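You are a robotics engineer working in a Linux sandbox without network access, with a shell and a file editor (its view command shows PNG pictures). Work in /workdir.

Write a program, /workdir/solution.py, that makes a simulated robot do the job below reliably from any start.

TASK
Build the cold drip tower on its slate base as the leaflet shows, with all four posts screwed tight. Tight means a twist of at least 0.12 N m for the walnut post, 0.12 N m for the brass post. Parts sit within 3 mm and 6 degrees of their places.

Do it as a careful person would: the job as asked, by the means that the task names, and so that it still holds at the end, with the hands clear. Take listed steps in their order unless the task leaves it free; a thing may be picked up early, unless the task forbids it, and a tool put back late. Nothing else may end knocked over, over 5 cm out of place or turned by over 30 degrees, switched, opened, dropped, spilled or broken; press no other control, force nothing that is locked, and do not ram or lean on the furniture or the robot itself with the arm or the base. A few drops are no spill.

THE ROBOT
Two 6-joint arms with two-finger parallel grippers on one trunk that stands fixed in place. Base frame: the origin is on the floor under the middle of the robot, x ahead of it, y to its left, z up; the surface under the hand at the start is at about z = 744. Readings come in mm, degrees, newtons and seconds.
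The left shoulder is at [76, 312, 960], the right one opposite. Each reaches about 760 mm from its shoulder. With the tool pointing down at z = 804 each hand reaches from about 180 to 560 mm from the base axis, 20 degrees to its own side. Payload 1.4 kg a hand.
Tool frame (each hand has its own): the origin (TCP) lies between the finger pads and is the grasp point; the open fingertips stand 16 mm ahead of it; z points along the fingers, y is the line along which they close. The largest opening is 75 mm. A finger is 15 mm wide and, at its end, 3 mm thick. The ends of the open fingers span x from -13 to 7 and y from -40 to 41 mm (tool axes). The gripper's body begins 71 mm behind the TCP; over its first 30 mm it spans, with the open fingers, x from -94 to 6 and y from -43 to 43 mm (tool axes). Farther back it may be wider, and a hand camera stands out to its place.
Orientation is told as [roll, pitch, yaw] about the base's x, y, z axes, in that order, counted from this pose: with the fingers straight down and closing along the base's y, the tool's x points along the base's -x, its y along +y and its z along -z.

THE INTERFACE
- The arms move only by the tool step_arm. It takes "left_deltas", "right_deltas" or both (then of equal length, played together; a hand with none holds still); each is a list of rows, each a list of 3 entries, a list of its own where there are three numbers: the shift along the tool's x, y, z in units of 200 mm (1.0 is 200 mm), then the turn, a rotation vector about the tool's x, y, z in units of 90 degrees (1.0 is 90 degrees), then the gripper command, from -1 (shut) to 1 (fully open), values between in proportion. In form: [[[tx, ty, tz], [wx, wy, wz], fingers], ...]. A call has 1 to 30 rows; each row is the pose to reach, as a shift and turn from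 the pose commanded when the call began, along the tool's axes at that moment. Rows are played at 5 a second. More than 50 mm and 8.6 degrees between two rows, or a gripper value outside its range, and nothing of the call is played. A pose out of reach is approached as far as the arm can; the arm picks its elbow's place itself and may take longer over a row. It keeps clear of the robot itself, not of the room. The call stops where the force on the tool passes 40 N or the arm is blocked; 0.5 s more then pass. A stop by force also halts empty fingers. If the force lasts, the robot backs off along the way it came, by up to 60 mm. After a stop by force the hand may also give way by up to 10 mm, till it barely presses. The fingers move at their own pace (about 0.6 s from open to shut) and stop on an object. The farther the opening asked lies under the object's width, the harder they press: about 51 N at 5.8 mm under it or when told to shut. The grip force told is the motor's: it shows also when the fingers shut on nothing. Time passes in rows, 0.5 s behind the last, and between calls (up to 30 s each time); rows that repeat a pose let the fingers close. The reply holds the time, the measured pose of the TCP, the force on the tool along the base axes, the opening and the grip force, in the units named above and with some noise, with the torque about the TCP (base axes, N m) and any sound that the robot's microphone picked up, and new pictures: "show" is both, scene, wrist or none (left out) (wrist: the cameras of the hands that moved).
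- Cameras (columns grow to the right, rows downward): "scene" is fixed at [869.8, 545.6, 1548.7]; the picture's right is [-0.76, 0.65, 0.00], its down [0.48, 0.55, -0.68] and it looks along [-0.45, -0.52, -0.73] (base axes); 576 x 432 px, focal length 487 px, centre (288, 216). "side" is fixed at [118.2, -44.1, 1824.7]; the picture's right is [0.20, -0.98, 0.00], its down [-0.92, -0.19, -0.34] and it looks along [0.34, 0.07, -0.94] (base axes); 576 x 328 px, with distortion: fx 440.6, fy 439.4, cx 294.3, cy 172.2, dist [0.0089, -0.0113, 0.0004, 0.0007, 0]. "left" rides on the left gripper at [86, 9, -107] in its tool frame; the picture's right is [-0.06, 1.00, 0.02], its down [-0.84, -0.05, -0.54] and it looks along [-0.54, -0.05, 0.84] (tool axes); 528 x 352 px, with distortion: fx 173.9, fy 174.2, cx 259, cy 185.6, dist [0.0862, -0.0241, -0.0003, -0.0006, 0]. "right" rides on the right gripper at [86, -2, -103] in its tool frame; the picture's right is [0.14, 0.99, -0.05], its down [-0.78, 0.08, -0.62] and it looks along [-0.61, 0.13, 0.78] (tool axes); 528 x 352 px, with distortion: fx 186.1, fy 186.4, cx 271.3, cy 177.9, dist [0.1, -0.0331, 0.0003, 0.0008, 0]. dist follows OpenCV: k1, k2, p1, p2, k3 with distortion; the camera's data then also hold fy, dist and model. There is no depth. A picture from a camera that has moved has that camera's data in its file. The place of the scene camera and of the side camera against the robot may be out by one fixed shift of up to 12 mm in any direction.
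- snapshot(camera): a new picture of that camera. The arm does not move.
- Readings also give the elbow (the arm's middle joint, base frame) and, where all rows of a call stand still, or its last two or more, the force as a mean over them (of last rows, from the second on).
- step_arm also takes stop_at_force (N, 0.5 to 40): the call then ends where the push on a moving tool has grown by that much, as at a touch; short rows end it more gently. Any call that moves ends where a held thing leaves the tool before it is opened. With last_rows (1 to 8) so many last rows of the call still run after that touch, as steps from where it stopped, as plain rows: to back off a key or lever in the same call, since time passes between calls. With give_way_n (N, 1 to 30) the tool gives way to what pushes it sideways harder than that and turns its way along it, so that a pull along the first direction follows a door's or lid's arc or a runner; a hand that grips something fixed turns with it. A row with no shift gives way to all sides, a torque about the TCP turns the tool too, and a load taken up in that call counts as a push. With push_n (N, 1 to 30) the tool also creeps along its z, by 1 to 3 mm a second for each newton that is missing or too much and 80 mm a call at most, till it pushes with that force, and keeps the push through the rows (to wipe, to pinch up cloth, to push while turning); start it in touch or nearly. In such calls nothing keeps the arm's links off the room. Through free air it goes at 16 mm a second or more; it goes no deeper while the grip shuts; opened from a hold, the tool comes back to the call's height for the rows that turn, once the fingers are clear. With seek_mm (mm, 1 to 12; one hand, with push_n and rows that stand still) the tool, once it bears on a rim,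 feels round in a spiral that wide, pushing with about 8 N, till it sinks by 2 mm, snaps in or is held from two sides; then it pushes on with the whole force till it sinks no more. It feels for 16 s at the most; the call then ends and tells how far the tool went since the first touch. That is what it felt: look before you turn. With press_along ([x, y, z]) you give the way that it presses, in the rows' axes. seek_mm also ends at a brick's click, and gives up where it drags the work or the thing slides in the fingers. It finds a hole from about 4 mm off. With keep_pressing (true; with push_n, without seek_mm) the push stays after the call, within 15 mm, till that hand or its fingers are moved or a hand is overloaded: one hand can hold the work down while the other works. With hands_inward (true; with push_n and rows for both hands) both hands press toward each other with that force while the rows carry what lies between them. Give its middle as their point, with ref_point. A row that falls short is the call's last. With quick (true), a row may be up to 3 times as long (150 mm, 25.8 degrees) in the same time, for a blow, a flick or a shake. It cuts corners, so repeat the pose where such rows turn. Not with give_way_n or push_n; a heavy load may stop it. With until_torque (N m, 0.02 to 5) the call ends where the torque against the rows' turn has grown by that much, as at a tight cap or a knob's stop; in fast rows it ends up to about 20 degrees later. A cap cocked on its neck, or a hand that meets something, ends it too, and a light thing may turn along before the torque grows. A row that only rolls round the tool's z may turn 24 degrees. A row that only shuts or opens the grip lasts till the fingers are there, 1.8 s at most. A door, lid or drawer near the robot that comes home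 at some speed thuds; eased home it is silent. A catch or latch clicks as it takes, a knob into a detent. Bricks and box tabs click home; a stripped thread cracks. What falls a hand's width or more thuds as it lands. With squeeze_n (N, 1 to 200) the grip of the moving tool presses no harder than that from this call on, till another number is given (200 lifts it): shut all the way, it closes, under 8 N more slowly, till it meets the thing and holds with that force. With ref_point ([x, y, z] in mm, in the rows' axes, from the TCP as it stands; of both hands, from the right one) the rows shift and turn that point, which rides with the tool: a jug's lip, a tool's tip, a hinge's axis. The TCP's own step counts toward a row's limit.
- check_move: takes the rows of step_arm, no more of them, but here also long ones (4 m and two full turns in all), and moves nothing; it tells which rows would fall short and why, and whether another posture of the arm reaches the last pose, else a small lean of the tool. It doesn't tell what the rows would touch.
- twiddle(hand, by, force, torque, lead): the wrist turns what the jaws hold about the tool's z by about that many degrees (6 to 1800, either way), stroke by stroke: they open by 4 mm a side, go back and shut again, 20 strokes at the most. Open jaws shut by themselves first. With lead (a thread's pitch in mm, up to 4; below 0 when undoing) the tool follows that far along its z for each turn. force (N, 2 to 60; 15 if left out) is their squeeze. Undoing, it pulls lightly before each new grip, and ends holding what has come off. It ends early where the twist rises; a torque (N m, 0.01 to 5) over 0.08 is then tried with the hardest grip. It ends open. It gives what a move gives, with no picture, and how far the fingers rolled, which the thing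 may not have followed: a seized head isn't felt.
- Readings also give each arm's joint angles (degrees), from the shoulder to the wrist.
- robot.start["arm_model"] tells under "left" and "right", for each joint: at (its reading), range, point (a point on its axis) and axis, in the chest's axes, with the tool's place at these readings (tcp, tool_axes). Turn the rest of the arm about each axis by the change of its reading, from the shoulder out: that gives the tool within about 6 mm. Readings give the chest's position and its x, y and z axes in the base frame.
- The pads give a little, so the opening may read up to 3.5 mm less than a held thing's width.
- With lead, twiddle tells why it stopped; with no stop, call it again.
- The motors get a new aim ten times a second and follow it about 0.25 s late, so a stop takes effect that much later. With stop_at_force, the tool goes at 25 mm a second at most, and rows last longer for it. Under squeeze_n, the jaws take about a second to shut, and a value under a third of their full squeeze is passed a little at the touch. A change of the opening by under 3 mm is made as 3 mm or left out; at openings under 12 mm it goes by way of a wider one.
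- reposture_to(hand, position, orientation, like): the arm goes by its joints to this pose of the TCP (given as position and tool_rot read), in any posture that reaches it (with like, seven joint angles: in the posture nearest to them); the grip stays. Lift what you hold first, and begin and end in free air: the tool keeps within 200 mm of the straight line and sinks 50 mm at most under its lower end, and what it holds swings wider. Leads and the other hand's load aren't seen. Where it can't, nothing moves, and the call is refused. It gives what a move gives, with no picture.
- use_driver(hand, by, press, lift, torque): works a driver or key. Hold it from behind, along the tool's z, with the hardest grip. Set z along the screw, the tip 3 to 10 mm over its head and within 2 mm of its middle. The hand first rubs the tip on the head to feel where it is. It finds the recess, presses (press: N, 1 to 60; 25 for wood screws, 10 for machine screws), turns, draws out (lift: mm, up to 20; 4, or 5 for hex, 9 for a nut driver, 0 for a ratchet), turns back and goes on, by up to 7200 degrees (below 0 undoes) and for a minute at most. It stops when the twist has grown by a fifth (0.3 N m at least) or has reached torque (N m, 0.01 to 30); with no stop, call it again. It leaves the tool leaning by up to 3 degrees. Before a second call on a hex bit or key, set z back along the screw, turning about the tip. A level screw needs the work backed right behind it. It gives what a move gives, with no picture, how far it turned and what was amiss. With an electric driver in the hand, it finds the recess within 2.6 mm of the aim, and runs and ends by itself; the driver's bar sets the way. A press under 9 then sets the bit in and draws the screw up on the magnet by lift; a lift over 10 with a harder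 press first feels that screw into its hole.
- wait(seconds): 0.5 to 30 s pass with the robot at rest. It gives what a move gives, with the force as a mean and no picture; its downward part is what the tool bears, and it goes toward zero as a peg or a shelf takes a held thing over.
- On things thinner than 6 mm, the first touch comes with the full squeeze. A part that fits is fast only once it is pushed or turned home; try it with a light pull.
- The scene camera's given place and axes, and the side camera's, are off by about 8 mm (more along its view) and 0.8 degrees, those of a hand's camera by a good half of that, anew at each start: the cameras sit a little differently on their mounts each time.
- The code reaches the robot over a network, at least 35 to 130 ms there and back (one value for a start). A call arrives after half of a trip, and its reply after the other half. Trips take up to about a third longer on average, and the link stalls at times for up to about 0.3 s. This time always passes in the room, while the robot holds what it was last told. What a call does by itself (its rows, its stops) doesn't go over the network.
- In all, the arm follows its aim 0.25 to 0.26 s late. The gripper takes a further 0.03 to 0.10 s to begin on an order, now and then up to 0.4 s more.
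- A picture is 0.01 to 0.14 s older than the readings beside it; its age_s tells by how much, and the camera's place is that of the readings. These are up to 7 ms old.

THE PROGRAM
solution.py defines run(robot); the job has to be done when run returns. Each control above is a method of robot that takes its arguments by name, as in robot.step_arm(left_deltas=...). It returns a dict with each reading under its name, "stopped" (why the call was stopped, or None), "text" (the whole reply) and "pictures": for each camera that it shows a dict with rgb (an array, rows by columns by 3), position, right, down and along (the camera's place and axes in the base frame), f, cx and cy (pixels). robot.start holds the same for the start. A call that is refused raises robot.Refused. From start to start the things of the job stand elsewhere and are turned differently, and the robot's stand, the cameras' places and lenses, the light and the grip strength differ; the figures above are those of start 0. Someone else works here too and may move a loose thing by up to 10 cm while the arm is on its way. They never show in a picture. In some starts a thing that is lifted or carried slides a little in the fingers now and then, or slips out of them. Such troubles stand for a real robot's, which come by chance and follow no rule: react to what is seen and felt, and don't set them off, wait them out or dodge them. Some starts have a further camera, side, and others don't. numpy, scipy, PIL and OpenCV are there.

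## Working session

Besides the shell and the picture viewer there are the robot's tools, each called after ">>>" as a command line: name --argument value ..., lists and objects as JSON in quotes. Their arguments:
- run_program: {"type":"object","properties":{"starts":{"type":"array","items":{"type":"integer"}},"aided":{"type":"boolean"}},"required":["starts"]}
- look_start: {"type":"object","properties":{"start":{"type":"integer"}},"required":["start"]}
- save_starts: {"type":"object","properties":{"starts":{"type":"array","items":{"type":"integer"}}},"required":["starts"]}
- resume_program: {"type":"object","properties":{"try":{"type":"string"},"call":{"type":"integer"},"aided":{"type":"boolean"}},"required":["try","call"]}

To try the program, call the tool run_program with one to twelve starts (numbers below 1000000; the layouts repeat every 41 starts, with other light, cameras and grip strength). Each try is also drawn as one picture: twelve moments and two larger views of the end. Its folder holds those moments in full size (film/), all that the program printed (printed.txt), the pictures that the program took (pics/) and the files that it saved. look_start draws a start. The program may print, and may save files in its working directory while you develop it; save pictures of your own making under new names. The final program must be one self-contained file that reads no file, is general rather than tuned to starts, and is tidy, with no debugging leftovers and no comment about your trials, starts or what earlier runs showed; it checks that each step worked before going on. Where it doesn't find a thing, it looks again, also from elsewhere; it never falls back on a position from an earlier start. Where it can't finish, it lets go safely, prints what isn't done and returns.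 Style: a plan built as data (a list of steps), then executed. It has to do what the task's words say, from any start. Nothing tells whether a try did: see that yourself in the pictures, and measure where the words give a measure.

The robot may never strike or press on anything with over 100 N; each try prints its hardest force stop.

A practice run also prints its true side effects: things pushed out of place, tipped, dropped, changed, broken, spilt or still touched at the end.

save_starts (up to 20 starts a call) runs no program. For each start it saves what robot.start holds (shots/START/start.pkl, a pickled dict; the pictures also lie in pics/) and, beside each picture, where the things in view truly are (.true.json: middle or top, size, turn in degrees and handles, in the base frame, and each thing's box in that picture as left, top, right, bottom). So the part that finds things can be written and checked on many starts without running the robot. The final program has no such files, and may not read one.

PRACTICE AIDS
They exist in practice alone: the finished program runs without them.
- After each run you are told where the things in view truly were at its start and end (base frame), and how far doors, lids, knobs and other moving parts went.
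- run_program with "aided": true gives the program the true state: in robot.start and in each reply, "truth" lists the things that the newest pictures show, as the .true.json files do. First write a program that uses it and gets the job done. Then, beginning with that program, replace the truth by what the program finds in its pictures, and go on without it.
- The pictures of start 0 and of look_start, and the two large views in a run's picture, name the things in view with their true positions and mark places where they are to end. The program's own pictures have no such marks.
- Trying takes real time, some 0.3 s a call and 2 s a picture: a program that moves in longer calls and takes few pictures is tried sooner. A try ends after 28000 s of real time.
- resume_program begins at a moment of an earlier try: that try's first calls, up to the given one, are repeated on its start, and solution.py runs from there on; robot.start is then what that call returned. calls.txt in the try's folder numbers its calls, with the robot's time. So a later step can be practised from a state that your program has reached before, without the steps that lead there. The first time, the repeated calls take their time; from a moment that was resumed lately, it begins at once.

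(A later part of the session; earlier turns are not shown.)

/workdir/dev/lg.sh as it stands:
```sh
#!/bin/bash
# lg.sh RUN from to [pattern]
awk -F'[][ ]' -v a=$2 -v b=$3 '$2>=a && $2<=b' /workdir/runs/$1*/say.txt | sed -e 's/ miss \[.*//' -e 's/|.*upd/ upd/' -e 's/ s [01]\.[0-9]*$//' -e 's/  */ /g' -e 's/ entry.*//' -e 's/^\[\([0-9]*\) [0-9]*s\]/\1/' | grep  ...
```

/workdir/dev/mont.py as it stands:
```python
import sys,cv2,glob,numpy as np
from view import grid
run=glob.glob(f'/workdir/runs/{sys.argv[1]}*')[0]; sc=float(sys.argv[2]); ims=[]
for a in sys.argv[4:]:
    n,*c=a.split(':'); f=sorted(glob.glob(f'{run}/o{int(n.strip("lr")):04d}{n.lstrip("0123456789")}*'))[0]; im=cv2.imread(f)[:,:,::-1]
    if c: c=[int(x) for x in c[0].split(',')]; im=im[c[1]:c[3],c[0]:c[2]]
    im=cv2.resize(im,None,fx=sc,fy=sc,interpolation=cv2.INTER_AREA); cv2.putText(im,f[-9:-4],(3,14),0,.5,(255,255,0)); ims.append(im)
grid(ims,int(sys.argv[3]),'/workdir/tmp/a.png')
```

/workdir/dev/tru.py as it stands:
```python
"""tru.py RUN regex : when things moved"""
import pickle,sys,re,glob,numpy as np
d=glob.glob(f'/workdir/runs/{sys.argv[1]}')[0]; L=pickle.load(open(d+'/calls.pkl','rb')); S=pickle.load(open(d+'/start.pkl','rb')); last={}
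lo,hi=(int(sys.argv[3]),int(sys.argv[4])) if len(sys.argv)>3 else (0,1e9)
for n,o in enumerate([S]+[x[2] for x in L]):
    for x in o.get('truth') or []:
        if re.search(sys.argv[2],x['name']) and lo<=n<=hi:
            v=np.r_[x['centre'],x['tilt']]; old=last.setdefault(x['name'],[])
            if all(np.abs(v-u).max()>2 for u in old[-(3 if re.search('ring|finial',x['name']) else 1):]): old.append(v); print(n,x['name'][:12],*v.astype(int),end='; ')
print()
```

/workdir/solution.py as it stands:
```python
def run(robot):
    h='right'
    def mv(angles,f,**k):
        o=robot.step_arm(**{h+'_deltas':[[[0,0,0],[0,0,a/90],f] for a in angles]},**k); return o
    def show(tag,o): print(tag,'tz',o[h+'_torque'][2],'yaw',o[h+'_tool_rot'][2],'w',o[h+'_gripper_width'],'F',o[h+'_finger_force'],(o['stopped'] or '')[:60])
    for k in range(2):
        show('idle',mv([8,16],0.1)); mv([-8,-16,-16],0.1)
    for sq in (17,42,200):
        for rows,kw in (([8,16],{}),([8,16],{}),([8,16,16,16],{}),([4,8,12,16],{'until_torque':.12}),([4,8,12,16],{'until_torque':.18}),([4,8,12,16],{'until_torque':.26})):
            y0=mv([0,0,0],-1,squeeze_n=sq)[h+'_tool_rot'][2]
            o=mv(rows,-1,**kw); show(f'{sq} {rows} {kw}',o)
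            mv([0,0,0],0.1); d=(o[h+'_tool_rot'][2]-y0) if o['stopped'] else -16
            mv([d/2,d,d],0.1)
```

>>> resume_program --try "021_start115" --call 538

```text
start 115: the program ran to its end; ended at 837 s after 76 calls; force stops 0; side effects: none; picture: runs/022_start115/film.png
truly, at the start (base frame, mm): slate tower base middle [470.0, -40.0, 747.0], turned -169.0 degrees; cork coaster middle [399.0, -154.0, 746.0], turned 54.0 degrees; glass server middle [572.0, -163.0, 775.0], turned -11.0 degrees; long deck middle [330.0, 280.0, 752.0], turned 85.0 degrees; short deck middle [419.0, 249.0, 747.0], turned 90.0 degrees; black seat ring middle [295.0, 388.0, 749.0], turned 72.0 degrees; brass finial middle [459.0, 355.0, 754.0], turned -111.0 degrees; black seat ring middle [407.0, 404.0, 749.0], turned -149.0 degrees; brass finial middle [579.0, 294.0, 744.0], turned -8.0 degrees; amber grounds glass middle [466.0, -201.0, 773.0], turned -48.0 degrees; white filter middle [400.0, -227.0, 761.0], turned 140.0 degrees; drip spreader middle [469.0, -287.0, 749.0], turned 140.0 degrees; blue water glass middle [564.0, -292.0, 780.0], turned -115.0 degrees; drip nozzle middle [503.0, -365.0, 779.0], turned 92.0 degrees; walnut cover middle [381.0, -413.0, 749.0], turned -166.0 degrees; walnut post middle [518.0, 213.0, 793.0], turned -51.0 degrees
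truly, at the end (base frame, mm): slate tower base middle [464.0, -41.0, 747.0], turned -177.0 degrees; cork coaster middle [464.0, -41.0, 755.0], turned -102.0 degrees; glass server middle [572.0, -163.0, 775.0], turned -11.0 degrees; long deck middle [330.0, 280.0, 752.0], turned 85.0 degrees; short deck middle [419.0, 249.0, 747.0], turned 90.0 degrees; black seat ring middle [295.0, 388.0, 749.0], turned 72.0 degrees; brass finial middle [459.0, 355.0, 754.0], turned -111.0 degrees; black seat ring middle [407.0, 404.0, 749.0], turned -149.0 degrees; brass finial middle [579.0, 294.0, 744.0], turned -8.0 degrees; amber grounds glass middle [466.0, -201.0, 773.0], turned -48.0 degrees; white filter middle [400.0, -227.0, 761.0], turned 140.0 degrees; drip spreader middle [469.0, -287.0, 749.0], turned 140.0 degrees; blue water glass middle [564.0, -292.0, 780.0], turned -115.0 degrees; drip nozzle middle [503.0, -365.0, 779.0], turned 92.0 degrees; walnut cover middle [381.0, -413.0, 749.0], turned -166.0 degrees; walnut post middle [533.0, -37.0, 802.0], turned -38.0 degrees
idle tz 0.09 yaw 136.2 w 40.6 F 0.0 
idle tz 0.04 yaw 136.4 w 40.6 F 0.0 
17 [8, 16] {} tz 0.21 yaw 136.5 w 18.3 F 16.6 
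17 [8, 16] {} tz 0.2 yaw 137.2 w 18.3 F 16.0 
17 [8, 16, 16, 16] {} tz 0.18 yaw 135.6 w 17.9 F 14.5 
17 [4, 8, 12, 16] {'until_torque': 0.12} tz 0.19 yaw 135.7 w 17.9 F 14.4 
17 [4, 8, 12, 16] {'until_torque': 0.18} tz 0.15 yaw 135.7 w 17.9 F 14.6 
17 [4, 8, 12, 16] {'until_torque': 0.26} tz 0.18 yaw 135.7 w 17.9 F 13.8 
42 [8, 16] {} tz 0.25 yaw 137.4 w 17.9 F 34.2 
42 [8, 16] {} tz 0.23 yaw 137.6 w 17.6 F 38.4 
42 [8, 16, 16, 16] {} tz 0.21 yaw 135.9 w 17.6 F 34.5 
42 [4, 8, 12, 16] {'until_torque': 0.12} tz -0.25 yaw 147.2 w 17.6 F 38.7 stopped in row 3 (right hand): the torque grew by the amount
42 [4, 8, 12, 16] {'until_torque': 0.18} tz -0.2 yaw 148.2 w 17.6 F 38.5 stopped in row 3 (right hand): the torque grew by the amount
42 [4, 8, 12, 16] {'until_torque': 0.26} tz -0.19 yaw 147.0 w 17.9 F 38.6 stopped in row 4 (right hand): the torque grew by the amount
200 [8, 16] {} tz 0.48 yaw 143.5 w 17.6 F 57.3 
200 [8, 16] {} tz 0.44 yaw 143.2 w 17.6 F 58.1 
200 [8, 16, 16, 16] {} tz 0.42 yaw 142.4 w 17.6 F 57.4 
200 [4, 8, 12, 16] {'until_torque': 0.12} tz -0.19 yaw 152.4 w 17.6 F 57.9 stopped in row 3 (right hand): the torque grew by the amount
200 [4, 8, 12, 16] {'until_torque': 0.18} tz -0.28 yaw 152.8 w 17.6 F 58.3 stopped in row 3 (right hand): the torque grew by the amount
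200 [4, 8, 12, 16] {'until_torque': 0.26} tz -0.06 yaw 145.4 w 17.6 F 58.0 stopped in row 4 (right hand): the torque grew by the amount
```

```bash
cd /workdir && cp tmp/sol_021.py solution.py; bash dev/lg.sh 021_start90 1735 1992 "obs|SEEK|FAIL" | cut -c1-100 | grep -v brass_post; bash dev/lg.sh 021_start97 1585 1700 "obs|SEEK|FAIL|plan|grip" | cut -c1-110; cd dev; python3 tru.py 021_start97 ring 1500 1800 | cut -c1-700; cd ..; ls runs/021_start90/o1{7[45],8[78],9[23]}* runs/021_start97/o1{59,6[0-8]}* | xargs -n1 basename | tr '\n' ' '
```

```text
1735 obs rl walnut_cover=0.63 upd [ 0.2 -0. 0.3 0.2 0.4 0. ]
1742 obs l brass_finial=0.38 upd [ 0. 0. -0. -0. 0. 0.]
1745 obs l brass_finial=0.38 upd [ 0. -0. 0. -0. 0. -0.]
1752 obs r brass_finial=0.34 upd [-0. 0. -0. 0. 0. 0.]
1770 SEEK ['brass finial'] [468.59 445.41 756.72] -> [('brass_finial', array([481., 448., 755.]), 93
1773 obs l brass_finial=0.93 upd [ 0.1 -0.1 -0.1 -0. -0.1 -0.2]
1778 obs l brass_finial=0.90 upd [ 0.3 0.3 -0. -0. -0. 0.1]
1783 obs l brass_finial=0.98 upd [ 0.2 -0. -0.1 0. -0. -0.1]
1796 obs l brass_finial=0.98 upd [-0.6 0. 0.2 -0.2 -0.7 0.1]
1801 obs r board=0.94 upd [-0.7 -0.5 -0. 0. -0. -0.2]
1805 obs lr brass_finial=0.99 board=0.92 upd [ 1. 0.2 -2. -0. -0.3 -0. ]
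1809 obs lr brass_finial=0.98 board=0.92 upd [-0.1 0. 0. 0. -0.6 -0. ]
1813 obs lr brass_finial=0.92 board=0.92 upd [-0.1 -0.1 0. 0. -0.4 -0. ]
1817 obs lr brass_finial=0.99 board=0.94 upd [ 0.1 0. 0.1 -0. -0. 0. ]
1823 obs lr brass_finial=0.97 upd [ 0.6 0.5 0.4 0.3 0.6 -0. ]
1830 obs r brass_finial=0.97 upd [-0.2 0.2 -0.1 0.1 -0. -0.1]
1835 obs r brass_finial=0.91 upd [-0.4 0.4 -0.2 -0.1 -0.1 -0. ]
1840 obs r brass_finial=0.96 upd [ 0.5 0.1 -0.5 -0. -0.2 0. ]
1849 obs r brass_finial=0.92 upd [-0.5 0.1 1. -0. -0.4 0. ]
1882 obs rl brass_finial=0.79 upd [ 0.1 -0.2 0.1 0.5 0.2 -0. ]
1889 obs l brass_finial=0.45 upd [0. 0. 0. 0. 0. 0.]
1892 obs l brass_finial=0.41 upd [ 0. 0. -0. 0. -0. -0.]
1899 obs r brass_finial=0.46 upd [0. 0. 0. 0. 0. 0.]
1917 SEEK ['brass finial'] [467.7 444.34 754.59] -> [('brass_finial', array([481., 447., 755.]), 90)
1920 obs l brass_finial=0.45 upd [ 0. 0. -0. 0. -0. 0.]
1923 obs l brass_finial=0.45 upd [-0. 0. -0. 0. -0. 0.]
1930 obs r brass_finial=0.60 upd [ 1.2 -0.3 0.3 0.2 -1.9 -0.2]
1939 obs l brass_finial=0.35 upd [ 0. -0. 0.1 0. 0. -0. ]
1939 FAILED the brass finial is not seen where it should be in carry_out>bring>pick>expect
1942 obs l brass_finial=0.41 upd [ 0. -0. -0. 0. -0. 0.]
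1945 obs l brass_finial=0.34 upd [-0. 0. -0. -0. -0. 0.]
1954 obs r brass_finial=0.34 upd [ 0. -0.1 -0. 0. -0. -0. ]
1972 SEEK ['brass finial'] [469.64 444.74 755.17] -> [('brass_finial', array([487., 457., 772.]), 91
1975 obs l brass_finial=0.36 upd [ 0. -0. -0. 0. -0. -0.]
1978 obs l brass_finial=0.55 upd [ 0.2 0.7 -0.9 0.3 -1.2 0.6]
1983 obs l brass_finial=0.21 upd [-0.1 0.1 -0. -0. 0. -0. ]
1983 FAILED the brass finial is not seen where it should be in carry_out>bring>pick>expect
1986 obs l brass_finial=0.44 upd [-1.2 0. 0.3 1.1 -0.9 -0.6]
1991 obs l brass_finial=0.41 upd [-0. -0.3 0.1 -0. 0. 0. ]
1991 FAILED the brass finial is not seen where it should be in carry_out>bring>pick>expect
1588 obs rl short_deck=0.83 upd [ 1.1 -0.1 -0.2 0.2 -0.1 0.1]
1588 plan seat_ring [222. 415. 750.] lean 1 left tilt 30 grip 1 merit -18.6 
1595 obs l seat_ring=1.00 upd [-0.8 -0. -0.1 -0. -0. -0. ]
1595 plan seat_ring [221. 415. 750.] lean 1 left tilt 30 grip 1 merit -18.6 
1600 obs l seat_ring=0.47 upd [ 0.3 0.3 0. 0. -0. -0. ]
1600 FAILED the seat ring is not seen where it should be in carry_out>bring>pick>expect
1600 plan seat_ring [221. 416. 750.] lean 1 left tilt 42 grip 1 merit -14.8 
1603 obs l seat_ring=0.68 upd [ 0.8 0.2 0. -0. -0. -0. ]
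1603 plan seat_ring [222. 416. 750.] lean 1 left tilt 36 grip 1 merit -16.9 
1608 obs l seat_ring=0.33 upd [ 0.1 0.2 0. 0. -0. -0. ]
1608 FAILED the seat ring is not seen where it should be in carry_out>bring>pick>expect
1608 plan seat_ring [222. 416. 750.] lean 1 left tilt 36 grip 1 merit -13.4 
1611 obs l seat_ring=0.28 upd [-0.1 0.1 -0. 0. -0. -0. ]
1614 obs l seat_ring=0.59 upd [ 0.3 -1. -0.6 -0.2 -0.3 0. ]
1614 plan seat_ring [222. 415. 749.] lean 1 left tilt 36 grip 1 merit -13.7 
1619 obs l seat_ring=0.36 upd [ 0.1 -0.1 -0. -0. -0. -0. ]
1619 FAILED the seat ring is not seen where it should be in carry_out>bring>pick>expect
1619 plan seat_ring [222. 415. 749.] lean 1 left tilt 42 grip 1 merit -12.5 
1622 obs l seat_ring=0.81 upd [ 0.7 0.7 0.1 0. -0. 0. ]
1622 plan seat_ring [223. 416. 749.] lean 1 left tilt 36 grip 1 merit -12.7 
1627 obs l seat_ring=0.40 upd [ 0.1 0.1 -0. 0. -0. 0. ]
1627 FAILED the seat ring is not seen where it should be in carry_out>bring>pick>expect
1627 plan seat_ring [223. 416. 749.] lean 1 left tilt 42 grip 1 merit -4.3 
1630 obs l seat_ring=0.81 upd [-2.7 -0.4 1.5 -0.1 -0.3 0. ]
1630 plan seat_ring [220. 415. 751.] lean 2 left tilt 36 grip 1 merit -9.0 
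1635 obs l seat_ring=0.38 upd [-0.2 0. -0. 0. 0. 0. ]
1635 FAILED the seat ring is not seen where it should be in carry_out>bring>pick>expect
1635 plan seat_ring [220. 416. 751.] lean 2 left tilt 36 grip 1 merit -7.7 
1638 obs l seat_ring=0.96 upd [ 0.5 0.2 0.1 0. -0. 0. ]
1638 plan seat_ring [221. 416. 751.] lean 2 left tilt 42 grip 1 merit -9.8 
1643 obs l seat_ring=0.38 upd [ 0. 0.8 0.5 0. -0.1 0.1]
1648 obs l seat_ring=0.36 upd [ 0.5 0.6 0.2 0.2 -0. 0.4]
1654 grip l 0 {'squeeze_n': 20} -> 14.6 16.4
1654 FAILED the fingers did not close on the seat ring in carry_out>bring>pick
1658 plan seat_ring [221. 417. 752.] lean 2 left tilt 30 grip 1 merit -7.2 
1661 obs l seat_ring=0.89 upd [ 0.2 -2.7 0.6 -0. -0.3 0.3]
1661 plan seat_ring [221. 414. 752.] lean 2 left tilt 30 grip 1 merit -4.6 
1666 obs l seat_ring=0.47 upd [-0. 0.7 0.2 -0. -0.2 -0.1]
1671 obs l seat_ring=0.37 upd [-0.1 0.3 0.3 0.2 0. 0.7]
1679 grip l 0 {'squeeze_n': 20} -> 13.2 16.2
1682 obs l seat_ring=0.89 upd [ 3.1 -3.5 -2.5 9.8 16.3 -3.9]
1682 FAILED the seat ring cannot be put down the way it is held in carry_out>bring>put
1684 grip l 0 {} -> 13.2 16.5
1684 FAILED the seat ring cannot be put down the way it is held in carry_out>bring>put
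1686 grip l 0 {} -> 13.2 15.8
1689 obs r slate_base=0.81 upd [ 0.5 -1.2 -0. 0. -0. 0.2]
1695 obs lr seat_ring=0.85 slate_base=0.84 upd [ 1.8 -0.4 -3.3 -0.6 -0.3 -0.7]
1699 obs lr seat_ring=0.85 slate_base=0.85 upd [-0. -0. 0.1 -0. -0. 0. ]
1500 black seat r 219 413 758 25; 1500 black seat r 428 26 873 0; 1645 black seat r 219 413 759 17; 1647 black seat r 219 411 759 22; 1658 black seat r 220 411 759 27; 1658 black seat r 428 26 873 0; 1681 black seat r 219 410 803 21; 1691 black seat r 297 170 821 35; 1693 black seat r 243 -3 769 0; 1693 black seat r 428 26 873 0; 1697 black seat r 240 -5 764 0; 1701 black seat r 240 -4 759 0; 1709 black seat r 241 -7 752 1; 1709 black seat r 428 26 873 0; 1744 black seat r 241 -8 765 0; 1750 black seat r 427 23 1012 1; 1754 black seat r 426 27 1007 1; 1754 black seat r 428 26 873 0; 1758 black seat r 427 28 1000 1; 1762 black seat r 428 28 990 1; 1766 black seat r 428 28 987 1; 1766 black se
o1742l.jpg o1745l.jpg o1752r.jpg o1872l.jpg o1872r.jpg o1876l.jpg o1876r.jpg o1882l.jpg o1882r.jpg o1889l.jpg o1920l.jpg o1923l.jpg o1930r.jpg o1939l.jpg o1595l.jpg o1600l.jpg o1603l.jpg o1608l.jpg o1611l.jpg o1614l.jpg o1619l.jpg o1622l.jpg o1627l.jpg o1630l.jpg o1635l.jpg o1638l.jpg o1643l.jpg o1648l.jpg o1661l.jpg o1666l.jpg o1671l.jpg o1682l.jpg o1689r.jpg 
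```

```bash
cd /workdir && python3 dev/mont.py 021_start97 0.4 2 1595l 1600l && cp tmp/a.png tmp/b.png && python3 dev/mont.py 021_start90 0.4 2 1742l 1930r && python3 -c "
import cv2,numpy as np
cv2.imwrite('/workdir/tmp/a.png',np.vstack([cv2.imread('/workdir/tmp/b.png'),cv2.imread('/workdir/tmp/a.png')]))"; sed -n 330,593p src/c_vision.py
```

```text
        return self.pose_of(thing.parent, postures) if thing.parent else np.eye(4)

    def pose_of(self, thing, postures=None):
        return self.carrier(thing, postures) @ thing.pose

    def goal(self, seat):
        """The pose of a seat; between two supports it lies along their line."""
        poses = [self.pose_of(support) @ seat.pose for support in seat.supports]
        if len(poses) == 1:
            return aligned(poses[0], rotated(aligned(self.pose_of(seat.supports[0]), EZ), seat.pose[:3, 2]))
        return shift(np.mean(poses, axis=0)[:3, 3]) @ turn(EZ, heading((poses[0] - poses[1])[:3, 3]))

    def solids(self, shape, pose):
        return shape.solids * (1, 1, 1, self.scale) @ inverse(pose)

    def aim(self, view, margin=2):
        """Set the view's camera pose and gripper mask from the present estimate."""
        tool = self.tool(view.hand, view.posture)
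        view.pose = tool @ self.mounts[view.hand]
        view.mask_gripper(tool, margin)

    def outline(self, shape, poses, eye, stride):
        """Edge samples of a shape at each pose, in the base frame."""
        eyes = np.einsum("nij,ni->nj", poses[:, :3, :3], eye - poses[:, :3, 3]) / self.scale
        samples, seen = shape.outline(eyes, stride)
        samples = rotated(poses[:, None], samples) * self.scale
        samples[:, :, 0] += poses[:, None, :3, 3]
        return samples, seen

    def behind_other_arm(self, view, points):
        hand = OTHER[view.hand]
        posture = view.postures[hand]
        balls = arm_balls(self.frames(hand, posture), hand_balls(posture.opening, self.mounts[hand]))
        centres, spots = balls[:, :3] - view.eye, points - view.eye
        along = unit(spots) @ centres.T
        crossed = norm(centres) ** 2 - along ** 2 < (balls[:, 3] + 3) ** 2
        return np.any(crossed & (along > 0) & (along < norm(spots)[..., None] + 3), axis=-1)


class Adjustment:
    """Least-squares update of the world model from a set of views."""

    DRAWS = np.r_[np.zeros((1, 6)), np.random.default_rng(0).normal(size=(600, 6))]

    def __init__(self, world, views):
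        self.world, self.views = world, views
        postures = {id(p): (hand, p) for view in views for hand, p in view.postures.items()
                    if hand == view.hand or any(t.holder == hand for t in world.things)}.values()
        self.postures = [posture for _, posture in postures]
        self.known = len(world.covariance)
        self.covariance = np.pad(world.covariance, (0, 6 * len(postures)))
        self.covariance[self.known:, self.known:] = np.diag(np.ravel(
            [SLACK_SPREAD ** 2 + (1 - world.familiarity(hand, p.joints) ** 2) * QUIRK_SPREAD ** 2 for hand, p in postures]))
        self.prior = self.information = np.linalg.inv(self.covariance)
        self.gone = np.concatenate([np.zeros(self.known)] + [p.slack for p in self.postures])
        self.before = [(world, name, copy(getattr(world, name)))
                       for name in ("scale", "errors", "quirks", "stands", "mounts", "covariance")]
        self.before += [(t, "pose", t.pose) for t in world.things] + [(p, "slack", p.slack) for p in self.postures]

    def undo(self):
        for owner, name, value in self.before:
            setattr(owner, name, copy(value))

    def _slack_slot(self, posture):
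        first = self.known + 6 * [id(p) for p in self.postures].index(id(posture))
        return slice(first, first + 6)

    def tool_links(self, hand, posture):
        """How the tool twists about the base's origin as the state changes."""
        frames = self.world.frames(hand, posture)
        slope = twist_transfer(frames[6, :3, 3], np.zeros(3)) @ jacobian(frames)
        links = self.rider_links(np.eye(4), self.world.stands[hand], self.world.stand_slots[hand])
        links[:, self.world.error_slots[hand]] = slope @ posture.terms
        links[:, self.world.quirk_slots[hand]] = slope * self.world.familiarity(hand, posture.joints)
        links[:, self._slack_slot(posture)] = slope
        return links

    def rider_links(self, tool, pose, slot):
        """The same for something whose pose is kept in the tool's frame."""
        links = np.zeros((6, len(self.gone)))
        links[:, slot] = twist_transfer((tool @ pose)[:3, 3], np.zeros(3)) @ np.kron(np.eye(2), tool[:3, :3])
        return links

    def thing_links(self, thing, postures):
        links = self.rider_links(self.world.carrier(thing, postures), thing.pose, thing.slot)
        if thing.holder:
            return links + self.tool_links(thing.holder, postures[thing.holder])
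        return links + self.thing_links(thing.parent, postures) if thing.parent else links

    def mount_links(self, view):
        world = self.world
        return self.rider_links(world.tool(view.hand, view.posture), world.mounts[view.hand],
                                world.mount_slots[view.hand])

    def solve(self, terms):
        """The step of the state that best meets the (links, matrix, vector) terms."""
        matrix, vector = self.prior.copy(), -self.prior @ self.gone
        for links, own_matrix, own_vector in terms:
            used = np.flatnonzero(links.any(axis=0))
            links = links[:, used]
            matrix[np.ix_(used, used)] += links.T @ own_matrix @ links
            vector[used] += links.T @ own_vector
        self.information = matrix
        return np.linalg.solve(matrix, vector)

    def apply(self, step):
        world = self.world
        self.gone += step
        world.scale *= 1 + step[world.SCALE] / 100
        for hand in SIDE:
            world.errors[hand] = world.errors[hand] + step[world.error_slots[hand]]
            world.quirks[hand] = world.quirks[hand] + step[world.quirk_slots[hand]]
            world.stands[hand] = twisted(world.stands[hand], step[world.stand_slots[hand]])
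            world.mounts[hand] = twisted(world.mounts[hand], step[world.mount_slots[hand]])
        for thing in world.things:
            thing.pose = twisted(thing.pose, step[thing.slot])
        for posture in self.postures:
            posture.slack = posture.slack + step[self._slack_slot(posture)]
        self.covariance = np.linalg.inv(self.information)
        known = self.covariance[:self.known, :self.known]
        world.covariance = (known + known.T) / 2
        for view in self.views:
            world.aim(view)

    def _sighting(self, view, samples, spacing, origin, links, scaled, least_reach):
        links = np.r_[twist_transfer(np.zeros(3), origin) @ links, np.zeros((1, len(self.gone)))]
        links[6, self.world.SCALE] = scaled
        sighting = Sighting(view, samples, spacing, origin, links, self.covariance, least_reach)
        if sighting.trust.sum() < 3:
            return None
        sighting.search()
        return sighting

    def _finger_sightings(self, view, least_reach):
        tool = self.world.tool(view.hand, view.posture)
        samples = rotated(tool, finger_edges(view.posture.opening))
        samples[:, 0] += tool[:3, 3]
        samples = samples[view.project(samples[:, 0])[1]]
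        yield None, self._sighting(view, samples, EDGE_STEP, tool[:3, 3], -self.mount_links(view), 0, least_reach)

    def _thing_sightings(self, view, things, least_reach):
        world = self.world
        camera_links = self.tool_links(view.hand, view.posture) + self.mount_links(view)
        poses = {thing: world.pose_of(thing, view.postures) for thing in world.things}
        middles = {t: placed(poses[t], EZ * t.shape.height / 2) - view.eye for t in world.things}
        sizes = {t: np.arcsin(min(1, 1.1 * np.hypot(t.shape.radius, t.shape.height / 2) / norm(middles[t])))
                 for t in world.things}
        for thing in things:
            pose, distance = poses[thing], norm(middles[thing])
            if distance > 3.4 * view.focus[0] + 100 or middles[thing] @ view.pose[:3, 2] < -thing.shape.radius / 2:
                continue
            stride = max(1, int(2.0 * distance / view.focus[0] / EDGE_STEP))
            samples, seen = world.outline(thing.shape, pose[None], view.eye, stride)
            samples = samples[seen & view.sees(samples[:, :, 0])[1]]
            if len(samples) < 4:
                continue
            blockers = [world.solids(t.shape, poses[t]) for t in world.things
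                        if t is not thing and not t.shape.clear
                        and unit(middles[t]) @ unit(middles[thing]) > np.cos(sizes[t] + sizes[thing])]
            samples = samples[~hidden(np.concatenate(blockers + [ROBOT_SHADE]), samples[:, 0], view.eye, 0.8)
                              & ~world.behind_other_arm(view, samples[:, 0])]
            links = self.thing_links(thing, view.postures) - camera_links
            yield thing, self._sighting(view, samples, EDGE_STEP * stride, pose[:3, 3], links, 1, least_reach)

    def _guess(self, sightings):
        """Move outlines together to the best of many states that are drawn from the present doubt."""
        if all(sighting.doubt < 0.7 for sighting in sightings):
            return
        slopes, trust, offsets, strengths = map(np.concatenate, zip(
            *[(s.slopes[:, :7] @ s.links, s.trust, s.offsets, s.strengths) for s in sightings]))
        used = np.flatnonzero(slopes.any(axis=0))
        motions = slopes[:, used] @ np.linalg.cholesky(self.covariance[np.ix_(used, used)] + 1e-7 * np.eye(len(used)))
        powers, modes = np.linalg.eigh(motions.T * trust @ motions / trust.sum())
        motions, sizes = motions @ modes[:, -6:], np.sqrt(np.maximum(powers[-6:], 1e-6))
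        chosen = np.searchsorted(np.cumsum(trust), np.linspace(0.005, 0.995, 100) * trust.sum())
        best = np.zeros((1, 6))
        for pixels, count, width in ((6, 600, 1.2), (1.0, 40, 0.9), (0.4, 30, 0.7)):
            spread = np.minimum(1.4 * sizes ** 2 / (sizes ** 2 + 0.2), pixels / sizes)
            draws = (best[:, None] + spread * self.DRAWS[:count]).reshape(-1, 6)
            fit = agreement(offsets[chosen], strengths[chosen], draws @ motions[chosen].T, width).max(axis=-1).mean(axis=-1)
            best = draws[np.argsort(0.006 * norm(draws) ** 2 - fit)[:8]]
        for sighting, moved in zip(sightings, np.split(motions @ best[0], np.cumsum([len(s.trust) for s in sightings]))):
            sighting.moved = moved

    def fit_edges(self, things, steady=(), fingers=False, rounds=2):
        """Fit the outlines of the things, the steady ones as one scene; returns the sightings of each."""
        found = []
        for view in self.views:
            self.world.aim(view)
        for count in range(rounds):
            least_reach = 0.3 if count else 0.6
            found = [pair for view in self.views for pair in self._thing_sightings(view, things, least_reach)]
            if fingers:
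                found += [pair for view in self.views for pair in self._finger_sightings(view, least_reach)]
            found = [(thing, sighting) for thing, sighting in found if sighting]
            for group in ([[s for thing, s in found if thing in steady and s.view is view] for view in self.views]
                          + [[s] for thing, s in found if thing not in steady]):
                self._guess(group)
            for width in (1.0, 0.7, 0.6) if count else (1.4, 1.2, 1.0, 0.8, 0.7):
                step = self.solve((s.links, *s.equations(width)) for _, s in found)
                for _, sighting in found:
                    sighting.follow(step)
            self.apply(step)
        return {thing: [s for t, s in found if t is thing] for thing in things + [None]}

    def fit_features(self, matches):
        """Make matched picture features agree with the cameras' poses."""
        for width in (0.08, 0.05, 0.03, 0.015, 0.008, 0.005, 0.003, 0.003):
            links = {view: twist_transfer(np.zeros(3), view.eye)
                     @ (self.tool_links(view.hand, view.posture) + self.mount_links(view)) for view in self.views}
            terms = []
            for first, second, a, b in matches:
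                a, b, line = rotated(first.pose, a), rotated(second.pose, b), first.eye - second.eye
                normal = np.cross(a, b)
                turn_a, turn_b = np.cross(a, np.cross(b, line)), np.cross(b, np.cross(line, a))
                size = np.hypot(norm(turn_a), norm(turn_b))
                miss = normal @ line / size
                normal -= np.outer(normal @ unit(line), unit(line))
                slopes = np.c_[normal, turn_a * RAD, -normal, turn_b * RAD] / size[:, None]
                weighted = slopes.T / (1 + (miss / width) ** 2) ** 2 / max(width, 0.012) ** 2
                terms.append((np.r_[links[first], links[second]], weighted @ slopes, -weighted @ miss))
            self.apply(self.solve(terms))


def match_features(world, views):
    """Pairs of views with the rays of the features that both show."""
    detector = cv2.SIFT_create(900, contrastThreshold=0.012, enable_precise_upscale=True)
    features = {}
    for view in views:
        world.aim(view, margin=8)
        keys, codes = detector.detectAndCompute(cv2.cvtColor(view.rgb, cv2.COLOR_RGB2GRAY), view.free)
        if len(keys) > 10:
            rays = view.rays(np.array([key.pt for key in keys]))
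            spots = placed(view.pose, rays * 2000)
            keep = view.project(spots)[1] & ~world.behind_other_arm(view, spots)
            if keep.sum() > 10:
                features[view] = rays[keep], np.sqrt(codes / codes.sum(axis=1, keepdims=True))[keep]
    matches = []
    for first, second in combinations(features, 2):
        likeness = features[first][1] @ features[second][1].T
        partner = likeness.argmax(axis=1)
        gaps = 1 + np.partition(-likeness, 1, axis=1)[:, :2]
        good = (gaps[:, 0] < 0.6 * gaps[:, 1]) & (likeness.argmax(axis=0)[partner] == np.arange(len(partner)))
        if good.sum() >= 10 and norm(first.eye - second.eye) > 30:
            matches.append((first, second, features[first][0][good], features[second][0][partner[good]]))
    return matches


def fit_mount(world, views):
    """Locate a camera on its hand by the fingers, which stand still while the background blurs."""
    view = copy(views[0])
    view.smooth = np.mean([other.smooth for other in views], axis=0)
    view.pose = world.mounts[view.hand]
    samples = finger_edges(view.posture.opening)
    across = 1.5 * view.trace(samples)[1]
    span = np.arange(-10, 11)
    shifts = rotated(view.pose, list(product(span, span, 2 * span)))
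    pixels, inside = view.project(samples[:, 0] - shifts[:, None])
    rise = np.log((view.colours(pixels + across).sum(axis=-1) + 60) / (view.colours(pixels - across).sum(axis=-1) + 60))
    adjustment = Adjustment(world, [view])
    step = np.zeros(len(adjustment.gone))
    step[world.mount_slots[view.hand]][:3] = shifts[np.argmax(np.sum(rise * inside, axis=1))]
    adjustment.apply(step)
    return adjustment.fit_edges([], fingers=True, rounds=4)[None][0].support
```

View /workdir/tmp/a.png

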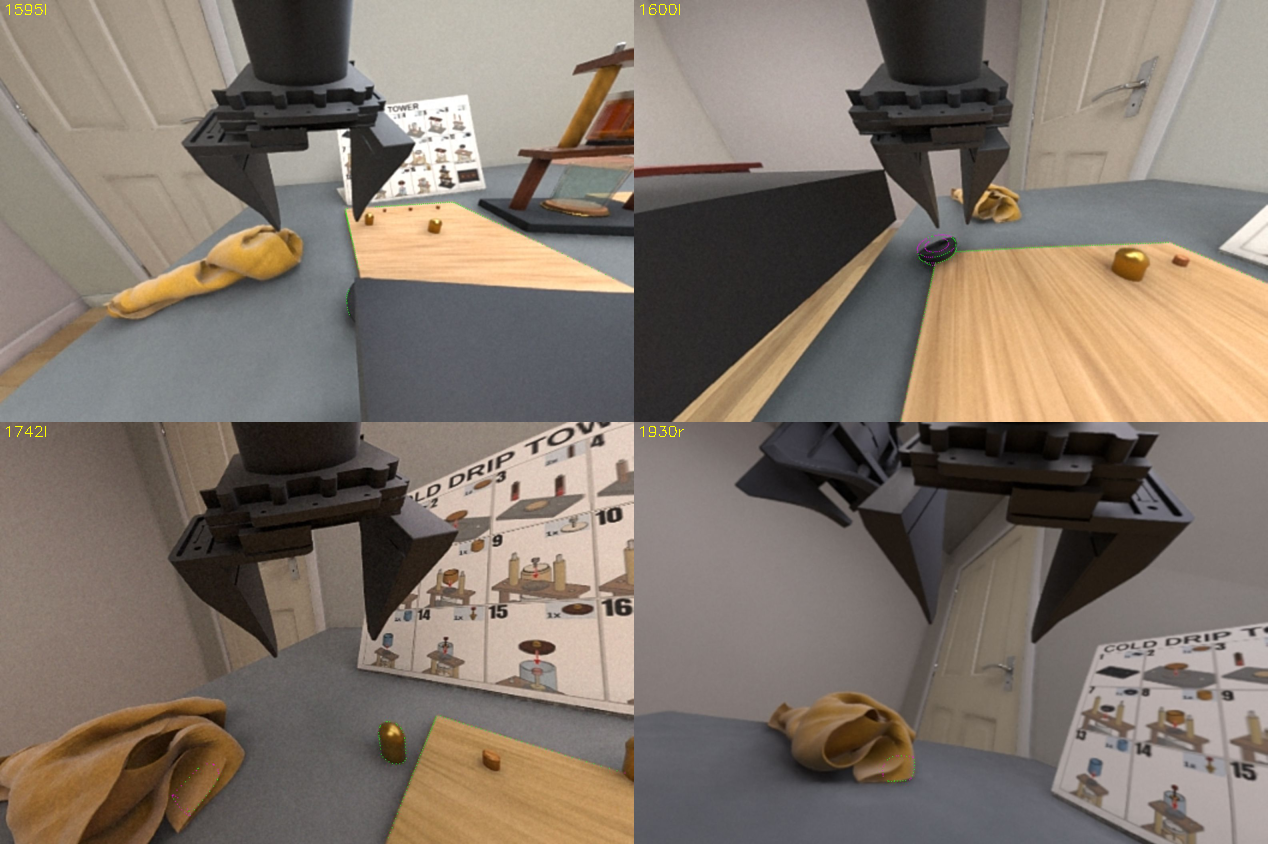

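```bash
cd /workdir && bash dev/lg.sh 021_start125 560 665 "MISFIT|FAIL|lower" | cut -c1-70 | tr '\n' ';' | sed 's/MISFIT glass_server//g'; echo; (cd dev; python3 tru.py 021_start125 "server|coaster" 560 680 | cut -c1-900); echo; bash dev/lg.sh 021_start125 1446 1650 "MISFIT|FAIL|lower|feel|plan" | cut -c1-70 | tr '\n' ';' | sed 's/MISFIT white_filter//g' | cut -c1-1500; echo; (cd dev; python3 tru.py 021_start125 "filter" 1446 1660 | sed 's/white filter//g'| cut -c1-700); bash dev/lg.sh 021_start99 2055 2100 "travel|FAIL|SHORT|follow" | cut -c1-150;  bash dev/lg.sh 021_start97 1296 1312 | cut -c1-100
```

```text
586  held [-0.4 -2.4 6.4] askew 0.3;592 lower r 1.5 0 [-1.1 0.1 2. 0. 0.1 -0.1] 52.2;594  held [-2.2 0.9 -0.3] askew 1.2;598  held [-1.5 -1.7 7. ] askew 0.7;604 lower r 1.5 0 [ 0.7 1.3 2.4 0.1 -0.1 -0.2] 52.2;606  held [1.3 1.2 1.5] askew 0.7;610  held [-0.1 1.3 6.3] askew 0.3;612 lower r 1.5 0 [ 1. 1.1 3.5 -0.1 -0.2 -0.1] 52.2;614  held [2. 0.9 1.1] askew 0.1;618  held [0.3 0.1 7.9] askew 0.6;620 lower r 1.5 0 [-0.2 1. 2.8 0.1 0.1 0.1] 52.2;622  held [ 0.9 1.8 -0.1] askew 1.4;626  held [-0.6 1.5 8.9] askew 0.8;628 lower r 1.5 0 [ 0.6 0.3 2.4 0.2 -0.1 -0. ] 52.2;630  held [ 1. 1.8 -0.2] askew 0.5;634  held [-0.1 -0.6 8. ] askew 0.1;636 lower r 1.5 0 [-1.6 0.7 2.8 -0.1 -0.1 0. ] 52.2;638  held [-1. -0.8 0.4] askew 0.8;638 FAILED the glass server did not go into its place in carry_out>bri;657  held [ 0.9 -1.7 7.2] askew 0.8;659 lower r 1.5 0 [-1.5 -0.1 1.8 -0.3 -0.1 0. ] 52.2;661  held [-1.1 1.2 -0.6] askew 1.8;665  held [ 0.5 -1.6 8.1] askew 1.2;
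560 cork coaster 391 -4 769 0; 560 glass server 305 -218 789 0; 570 glass server 304 -220 832 0; 576 glass server 387 -7 819 1; 584 glass server 390 -7 814 1; 592 glass server 389 -4 807 2; 596 glass server 389 -5 814 3; 604 glass server 392 -2 807 1; 608 glass server 391 -1 812 2; 612 glass server 392 -2 808 2; 616 glass server 391 -3 815 2; 620 glass server 391 -2 808 2; 624 glass server 390 -2 816 3; 628 glass server 392 -2 808 4; 632 glass server 391 -3 815 4; 636 glass server 390 -3 809 4; 642 glass server 389 -4 851 4; 647 glass server 389 -2 823 3; 651 glass server 388 -4 818 0; 655 glass server 390 -5 814 1; 659 glass server 389 -5 807 1; 663 glass server 391 -5 815 1; 667 glass server 389 -4 807 0; 671 glass server 390 -4 816 2; 675 glass server 389 -2 807 1; 679 glass server 390 -5 814 1; 

1479  held [ 2.8 -0.1 8.3] askew 1.1;1485 lower r 1.5 0 [-0.1 -0.1 4.6 0.2 0.2 0.2] 12.0;1487  held [ 0.4 -0.1 3.2] askew 1.2;1491  held [1.4 0.8 7. ] askew 0.5;1493 lower r 1.5 0 [-0.1 0.2 4.7 -0.1 0.3 0.1] 12.0;1495  held [-0.8 0.1 3.4] askew 0.5;1499  held [2.1 0.4 7.5] askew 0.7;1505 lower r 1.5 0 [ 0.1 -0.3 5. -0. 0.4 0.1] 12.0;1507  held [-0.5 -0.5 3.7] askew 0.5;1511  held [ 0.5 -0. 7.4] askew 0.1;1513 lower r 1.5 0 [ 0. -0.4 5.1 -0.2 0.4 0.1] 12.0;1515  held [-0.2 -0.5 3.8] askew 0.3;1519  held [1.2 0.6 7.8] askew 0.5;1521 lower r 1.5 0 [-0.7 -0.3 5.3 -0.2 0.4 0.3] 12.0;1523  held [-0.6 -0.6 3.8] askew 0.3;1527  held [0.1 0.5 7.2] askew 0.4;1529 lower r 1.5 0 [-0.4 1. 5.3 -0.1 0.4 0.2] 12.0;1531  held [-0.4 0.5 3.9] askew 0.4;1531 FAILED the white filter did not go into its place in carry_out>br;1548  held [-0.4 0.2 7. ] askew 0.2;1550 lower r 1.5 0 [-0.3 -0.4 4.8 -0.1 0. 0. ] 12.0;1551  held [-0.3 0.3 3. ] askew 0.3;1554  held [ 0.3 -0.9 8.1] askew 0.3;1556 lower r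 1.5 0 [ 0.1 -0.5 4.2 -0.1 0.1 0.1] 12.0;1557  held [ 0.3 -0.4 2.7] askew 0.9;1560  held [-0. -0.8 8.3] askew 0.4;1562 lower r 1.5 0 [ 0.1 0.6 4.5 -0.2 -0.2 0.1] 12.0;1563  held [0.7 0.8 2.8] askew 1.3;1566  held [1.1 0.4 8.6] askew 0.9;1568 lower r 1.5 0 [-0.1 -0.1 4.4 -0. 0.1 0. ] 12.0;1569  held [0.3 0.4 2.8] askew 0.3;1572  held [-1. -0.3 7.4] askew 0.1;1574 lower r 1.5 0 [ 0.1 0.3 4. -0.1 0.2 0.1] 12.0;1575  held [ 0.7 -0. 2.5] askew 0.5;1577 lower r 4.5 0 [ 0.3 -0.7 4.2 -0.1 -0.2 0.2] 12.0;1578  held 

1446  202 -305 774 0; 1463  202 -306 819 0; 1469  236 -211 790 2; 1473  235 -209 787 2; 1477  239 -207 780 2; 1485  236 -206 775 2; 1489  237 -205 779 3; 1493  235 -206 775 3; 1497  238 -205 779 3; 1505  235 -206 776 3; 1509  236 -206 779 4; 1513  235 -206 776 4; 1517  236 -205 780 4; 1521  235 -206 776 4; 1525  235 -205 779 4; 1529  235 -205 776 4; 1535  234 -206 820 4; 1541  235 -204 788 5; 1544  234 -205 785 4; 1547  235 -206 780 4; 1550  235 -206 776 4; 1553  235 -207 781 4; 1556  235 -207 776 4; 1559  235 -207 781 4; 1562  236 -206 776 3; 1565  236 -206 781 4; 1568  236 -206 776 3; 1571  235 -207 780 3; 1574  236 -206 775 3; 1592  235 -207 774 0; 1626  236 -207 789 1; 1629  396 4 965 1;
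2055 follow r 10 [-3.5 -3.3 -6.7 -0.1 0.9 -0.7] tz 0.1
2060 travel l 3 [ 411. -106. 838.] [ 0.2 -2.6 2.1 0.2 -0.4 -0.1]
2063 travel r 2 [ 549. -180. 773.] [ 2.1 -2.2 1.5 0.3 -0.4 -0.1]
2085 follow r 10 [ 9.8 2. -0.5 1.3 -2.3 -0.3] tz 0.06
2087 FAILED no free way was found for the left arm in carry_out>bring>choose>inspect>park>go
2088 SHORT left hand would fall short: row 4, 5, 6, 7, 8, 9, 10, 11, 12 (row 4: the arm would meet the other arm; short by 11.0 mm and 1.0 degrees; an
2089 SHORT left hand would fall short: row 4, 5, 6, 7, 8, 9, 10, 11, 12 (row 4: the arm would meet the other arm; short by 19.0 mm and 2.0 degrees; an
2090 SHORT left hand would fall short: row 4, 5, 6, 7, 8, 9, 10, 11, 12 (row 4: the arm would meet the other arm; short by 26.0 mm and 3.0 degrees; an
2091 SHORT left hand would fall short: row 4, 5, 6, 7, 8, 9, 10, 11 (row 4: the arm would meet the other arm; short by 34.0 mm and 4.0 degrees; anothe
2091 FAILED a move of the left arm is out of reach in carry_out>bring>choose>inspect>park>go>travel>move>_rows
2091 FAILED no free way was found for the left arm in carry_out>bring>choose>inspect>park>go
2095 travel l 3 [ 261. 458. 1001.] [ 1.2 -1.9 1.1 0.4 -0.1 -0.2]
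2097 travel r 2 [508. -78. 840.] [ 0.8 -0.6 0.8 0.5 -0.2 -0.2]
1296 follow l 6 [ 2.9 2.4 -0.9 -0.1 0.1 0.6] tz -0.08
1298 settle l [ 2.3 0.9 0.3 -0.1 -0.2 0.2]
1299 obs l white_filter=0.78 upd [-0.3 0.6 0.1 -0.1 -0. 0.1]
1301 follow l 5 [ 1.8 -2. 1.8 -0.7 -0.2 0.2] tz -0.02
1303 settle l [1.4 1.4 0. 0.2 0.1 0.1]
1305 settle l [ 1. 0.8 -0.8 0. -0.1 -0. ]
1307 grip l 0 {'squeeze_n': 50} -> 13.2 55.1
1309 follow l 10 [ 0.6 4. -7. 0.9 0.6 0.5] tz -0.06
1310 obs l white_filter=0.78 upd [-3. 0.1 1.8 -1. 5.6 -1.7]
1310 FAILED the white filter cannot be put down the way it is held in carry_out>bring>put
1312 grip l 0 {} -> 13.0 55.0
1312 FAILED the white filter cannot be put down the way it is held in carry_out>bring>put
```

```bash
cd /workdir && bash dev/lg.sh 021_start164 104 135 obs | cut -c1-100; bash dev/lg.sh 021_start116 104 135 obs | cut -c1-100; bash dev/lg.sh 021_start115 1925 1990 "obs|FAIL|SEEK" | cut -c1-100; python3 dev/mont.py 021_start164 0.4 1 107r && cp tmp/a.png tmp/b.png && python3 dev/mont.py 021_start116 0.4 1 109r && python3 -c "
import cv2,numpy as np
cv2.imwrite('/workdir/tmp/a.png',np.hstack([cv2.imread('/workdir/tmp/b.png'),cv2.imread('/workdir/tmp/a.png')]))"; cd dev; python3 t33.py 021_ | cut -c1-200
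```

```text
104 obs r cork_coaster=0.93 upd [ 0.5 -0.1 -0.4 0.1 0.5 -0. ]
107 obs l slate_base=0.47 upd [-0.4 0.4 -0.1 0. -0. 0.1]
130 obs l slate_base=0.84 upd [-1.6 -0.7 0.2 -0.1 0.1 0.5]
134 obs rl cork_coaster=0.89 slate_base=0.87 upd [-0.8 -0. 1.1 0.4 -1.1 -0. ]
106 obs l cork_coaster=0.79 upd [-3.4 0.5 1. 1.1 -1.5 -0.4]
109 obs r slate_base=0.46 upd [ 0. -0.1 -0. -0. 0. -0. ]
132 obs r slate_base=0.87 upd [ 0.8 -0.9 0. -0. 0. 0.5]
1925 obs r short_deck=0.95 upd [-0.2 -0.2 -0. -0.2 0.1 -0.1]
1930 obs r short_deck=0.90 upd [-0.3 0.2 -0.3 0. 0.1 -0. ]
1943 obs r short_deck=0.89 upd [ 0.4 0.1 1.7 -0.3 0.7 -0.2]
1949 obs rl short_deck=0.30 brass_post=0.76 brass_post=0.81 upd [-0. -0. 0. -0. -0. -0.]
1949 FAILED the short deck is not seen where it should be in carry_out>bring>put>look>expect
1954 obs l brass_post=0.90 brass_post=0.90 upd [-0.1 -0.2 0.3 0. -0.1 -0. ]
1958 obs rl short_deck=0.88 brass_post=0.82 brass_post=0.87 upd [ 0.2 0. 0.5 -0. 0.2 -0.1]
1962 obs rl short_deck=0.84 brass_post=0.74 brass_post=0.87 upd [-0.1 -0.1 -0.1 0.3 -0.2 -0.2]
1966 obs rl short_deck=0.82 brass_post=0.82 brass_post=0.87 upd [ 0. -0.1 -0.1 0.2 -0.1 -0.1]
1970 obs rl short_deck=0.89 brass_post=0.85 brass_post=0.89 upd [-0.2 -0. 0.3 -0.1 0. 0.2]
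1974 obs rl short_deck=0.81 brass_post=0.95 brass_post=0.88 upd [ 0.3 0. -0.2 -0.2 0.1 0.2]
1980 obs rl short_deck=0.82 upd [ 0.4 0.9 -0.2 1.3 -0. 0.7]
1989 obs l seat_ring=0.97 upd [ 0.8 0.2 -0.9 -0.1 -0.1 0. ]
021_start100 t 38 dz 4 scale 0.992 n 22
021_start113 t 44 dz -1 scale 0.993 n 22 drip spreader(E2,5/0) cork coaster(E3,8/0) brass finial(E99,90/0)
021_start115 t 37 dz 2 scale 0.986 n 22
021_start116 t 41 dz 2 scale 0.989 n 22 cork coaster(E2,6/0)
021_start117 t 41 dz 3 scale 0.992 n 22
021_start125 t 45 dz 7 scale 0.985 n 22
021_start164 t 64 dz 5 scale 0.993 n 22 brass finial(E8,85/88)
021_start90 t 58 dz -0 scale 0.993 n 22 brass finial(E99,86/0)
021_start97 t 45 dz 4 scale 0.989 n 22 drip spreader(E2,5/0) seat ring(E4,0/25)
021_start99 t 57 dz 4 scale 0.999 n 22 drip nozzle(E4,91/95)Traceback (most recent call last):
  File "/workdir/dev/mont.py", line 5, in <module>
    n,*c=a.split(':'); f=sorted(glob.glob(f'{run}/o{int(n.strip("lr")):04d}{n.lstrip("0123456789")}*'))[0]; im=cv2.imread(f)[:,:,::-1]
                         ~~~~~~~~~~~~~~~~~~~~~~~~~~~~~~~~~~~~~~~~~~~~~~~~~~~~~~~~~~~~~~~~~~~~~~~~~~~~~~^^^
IndexError: list index out of range
```

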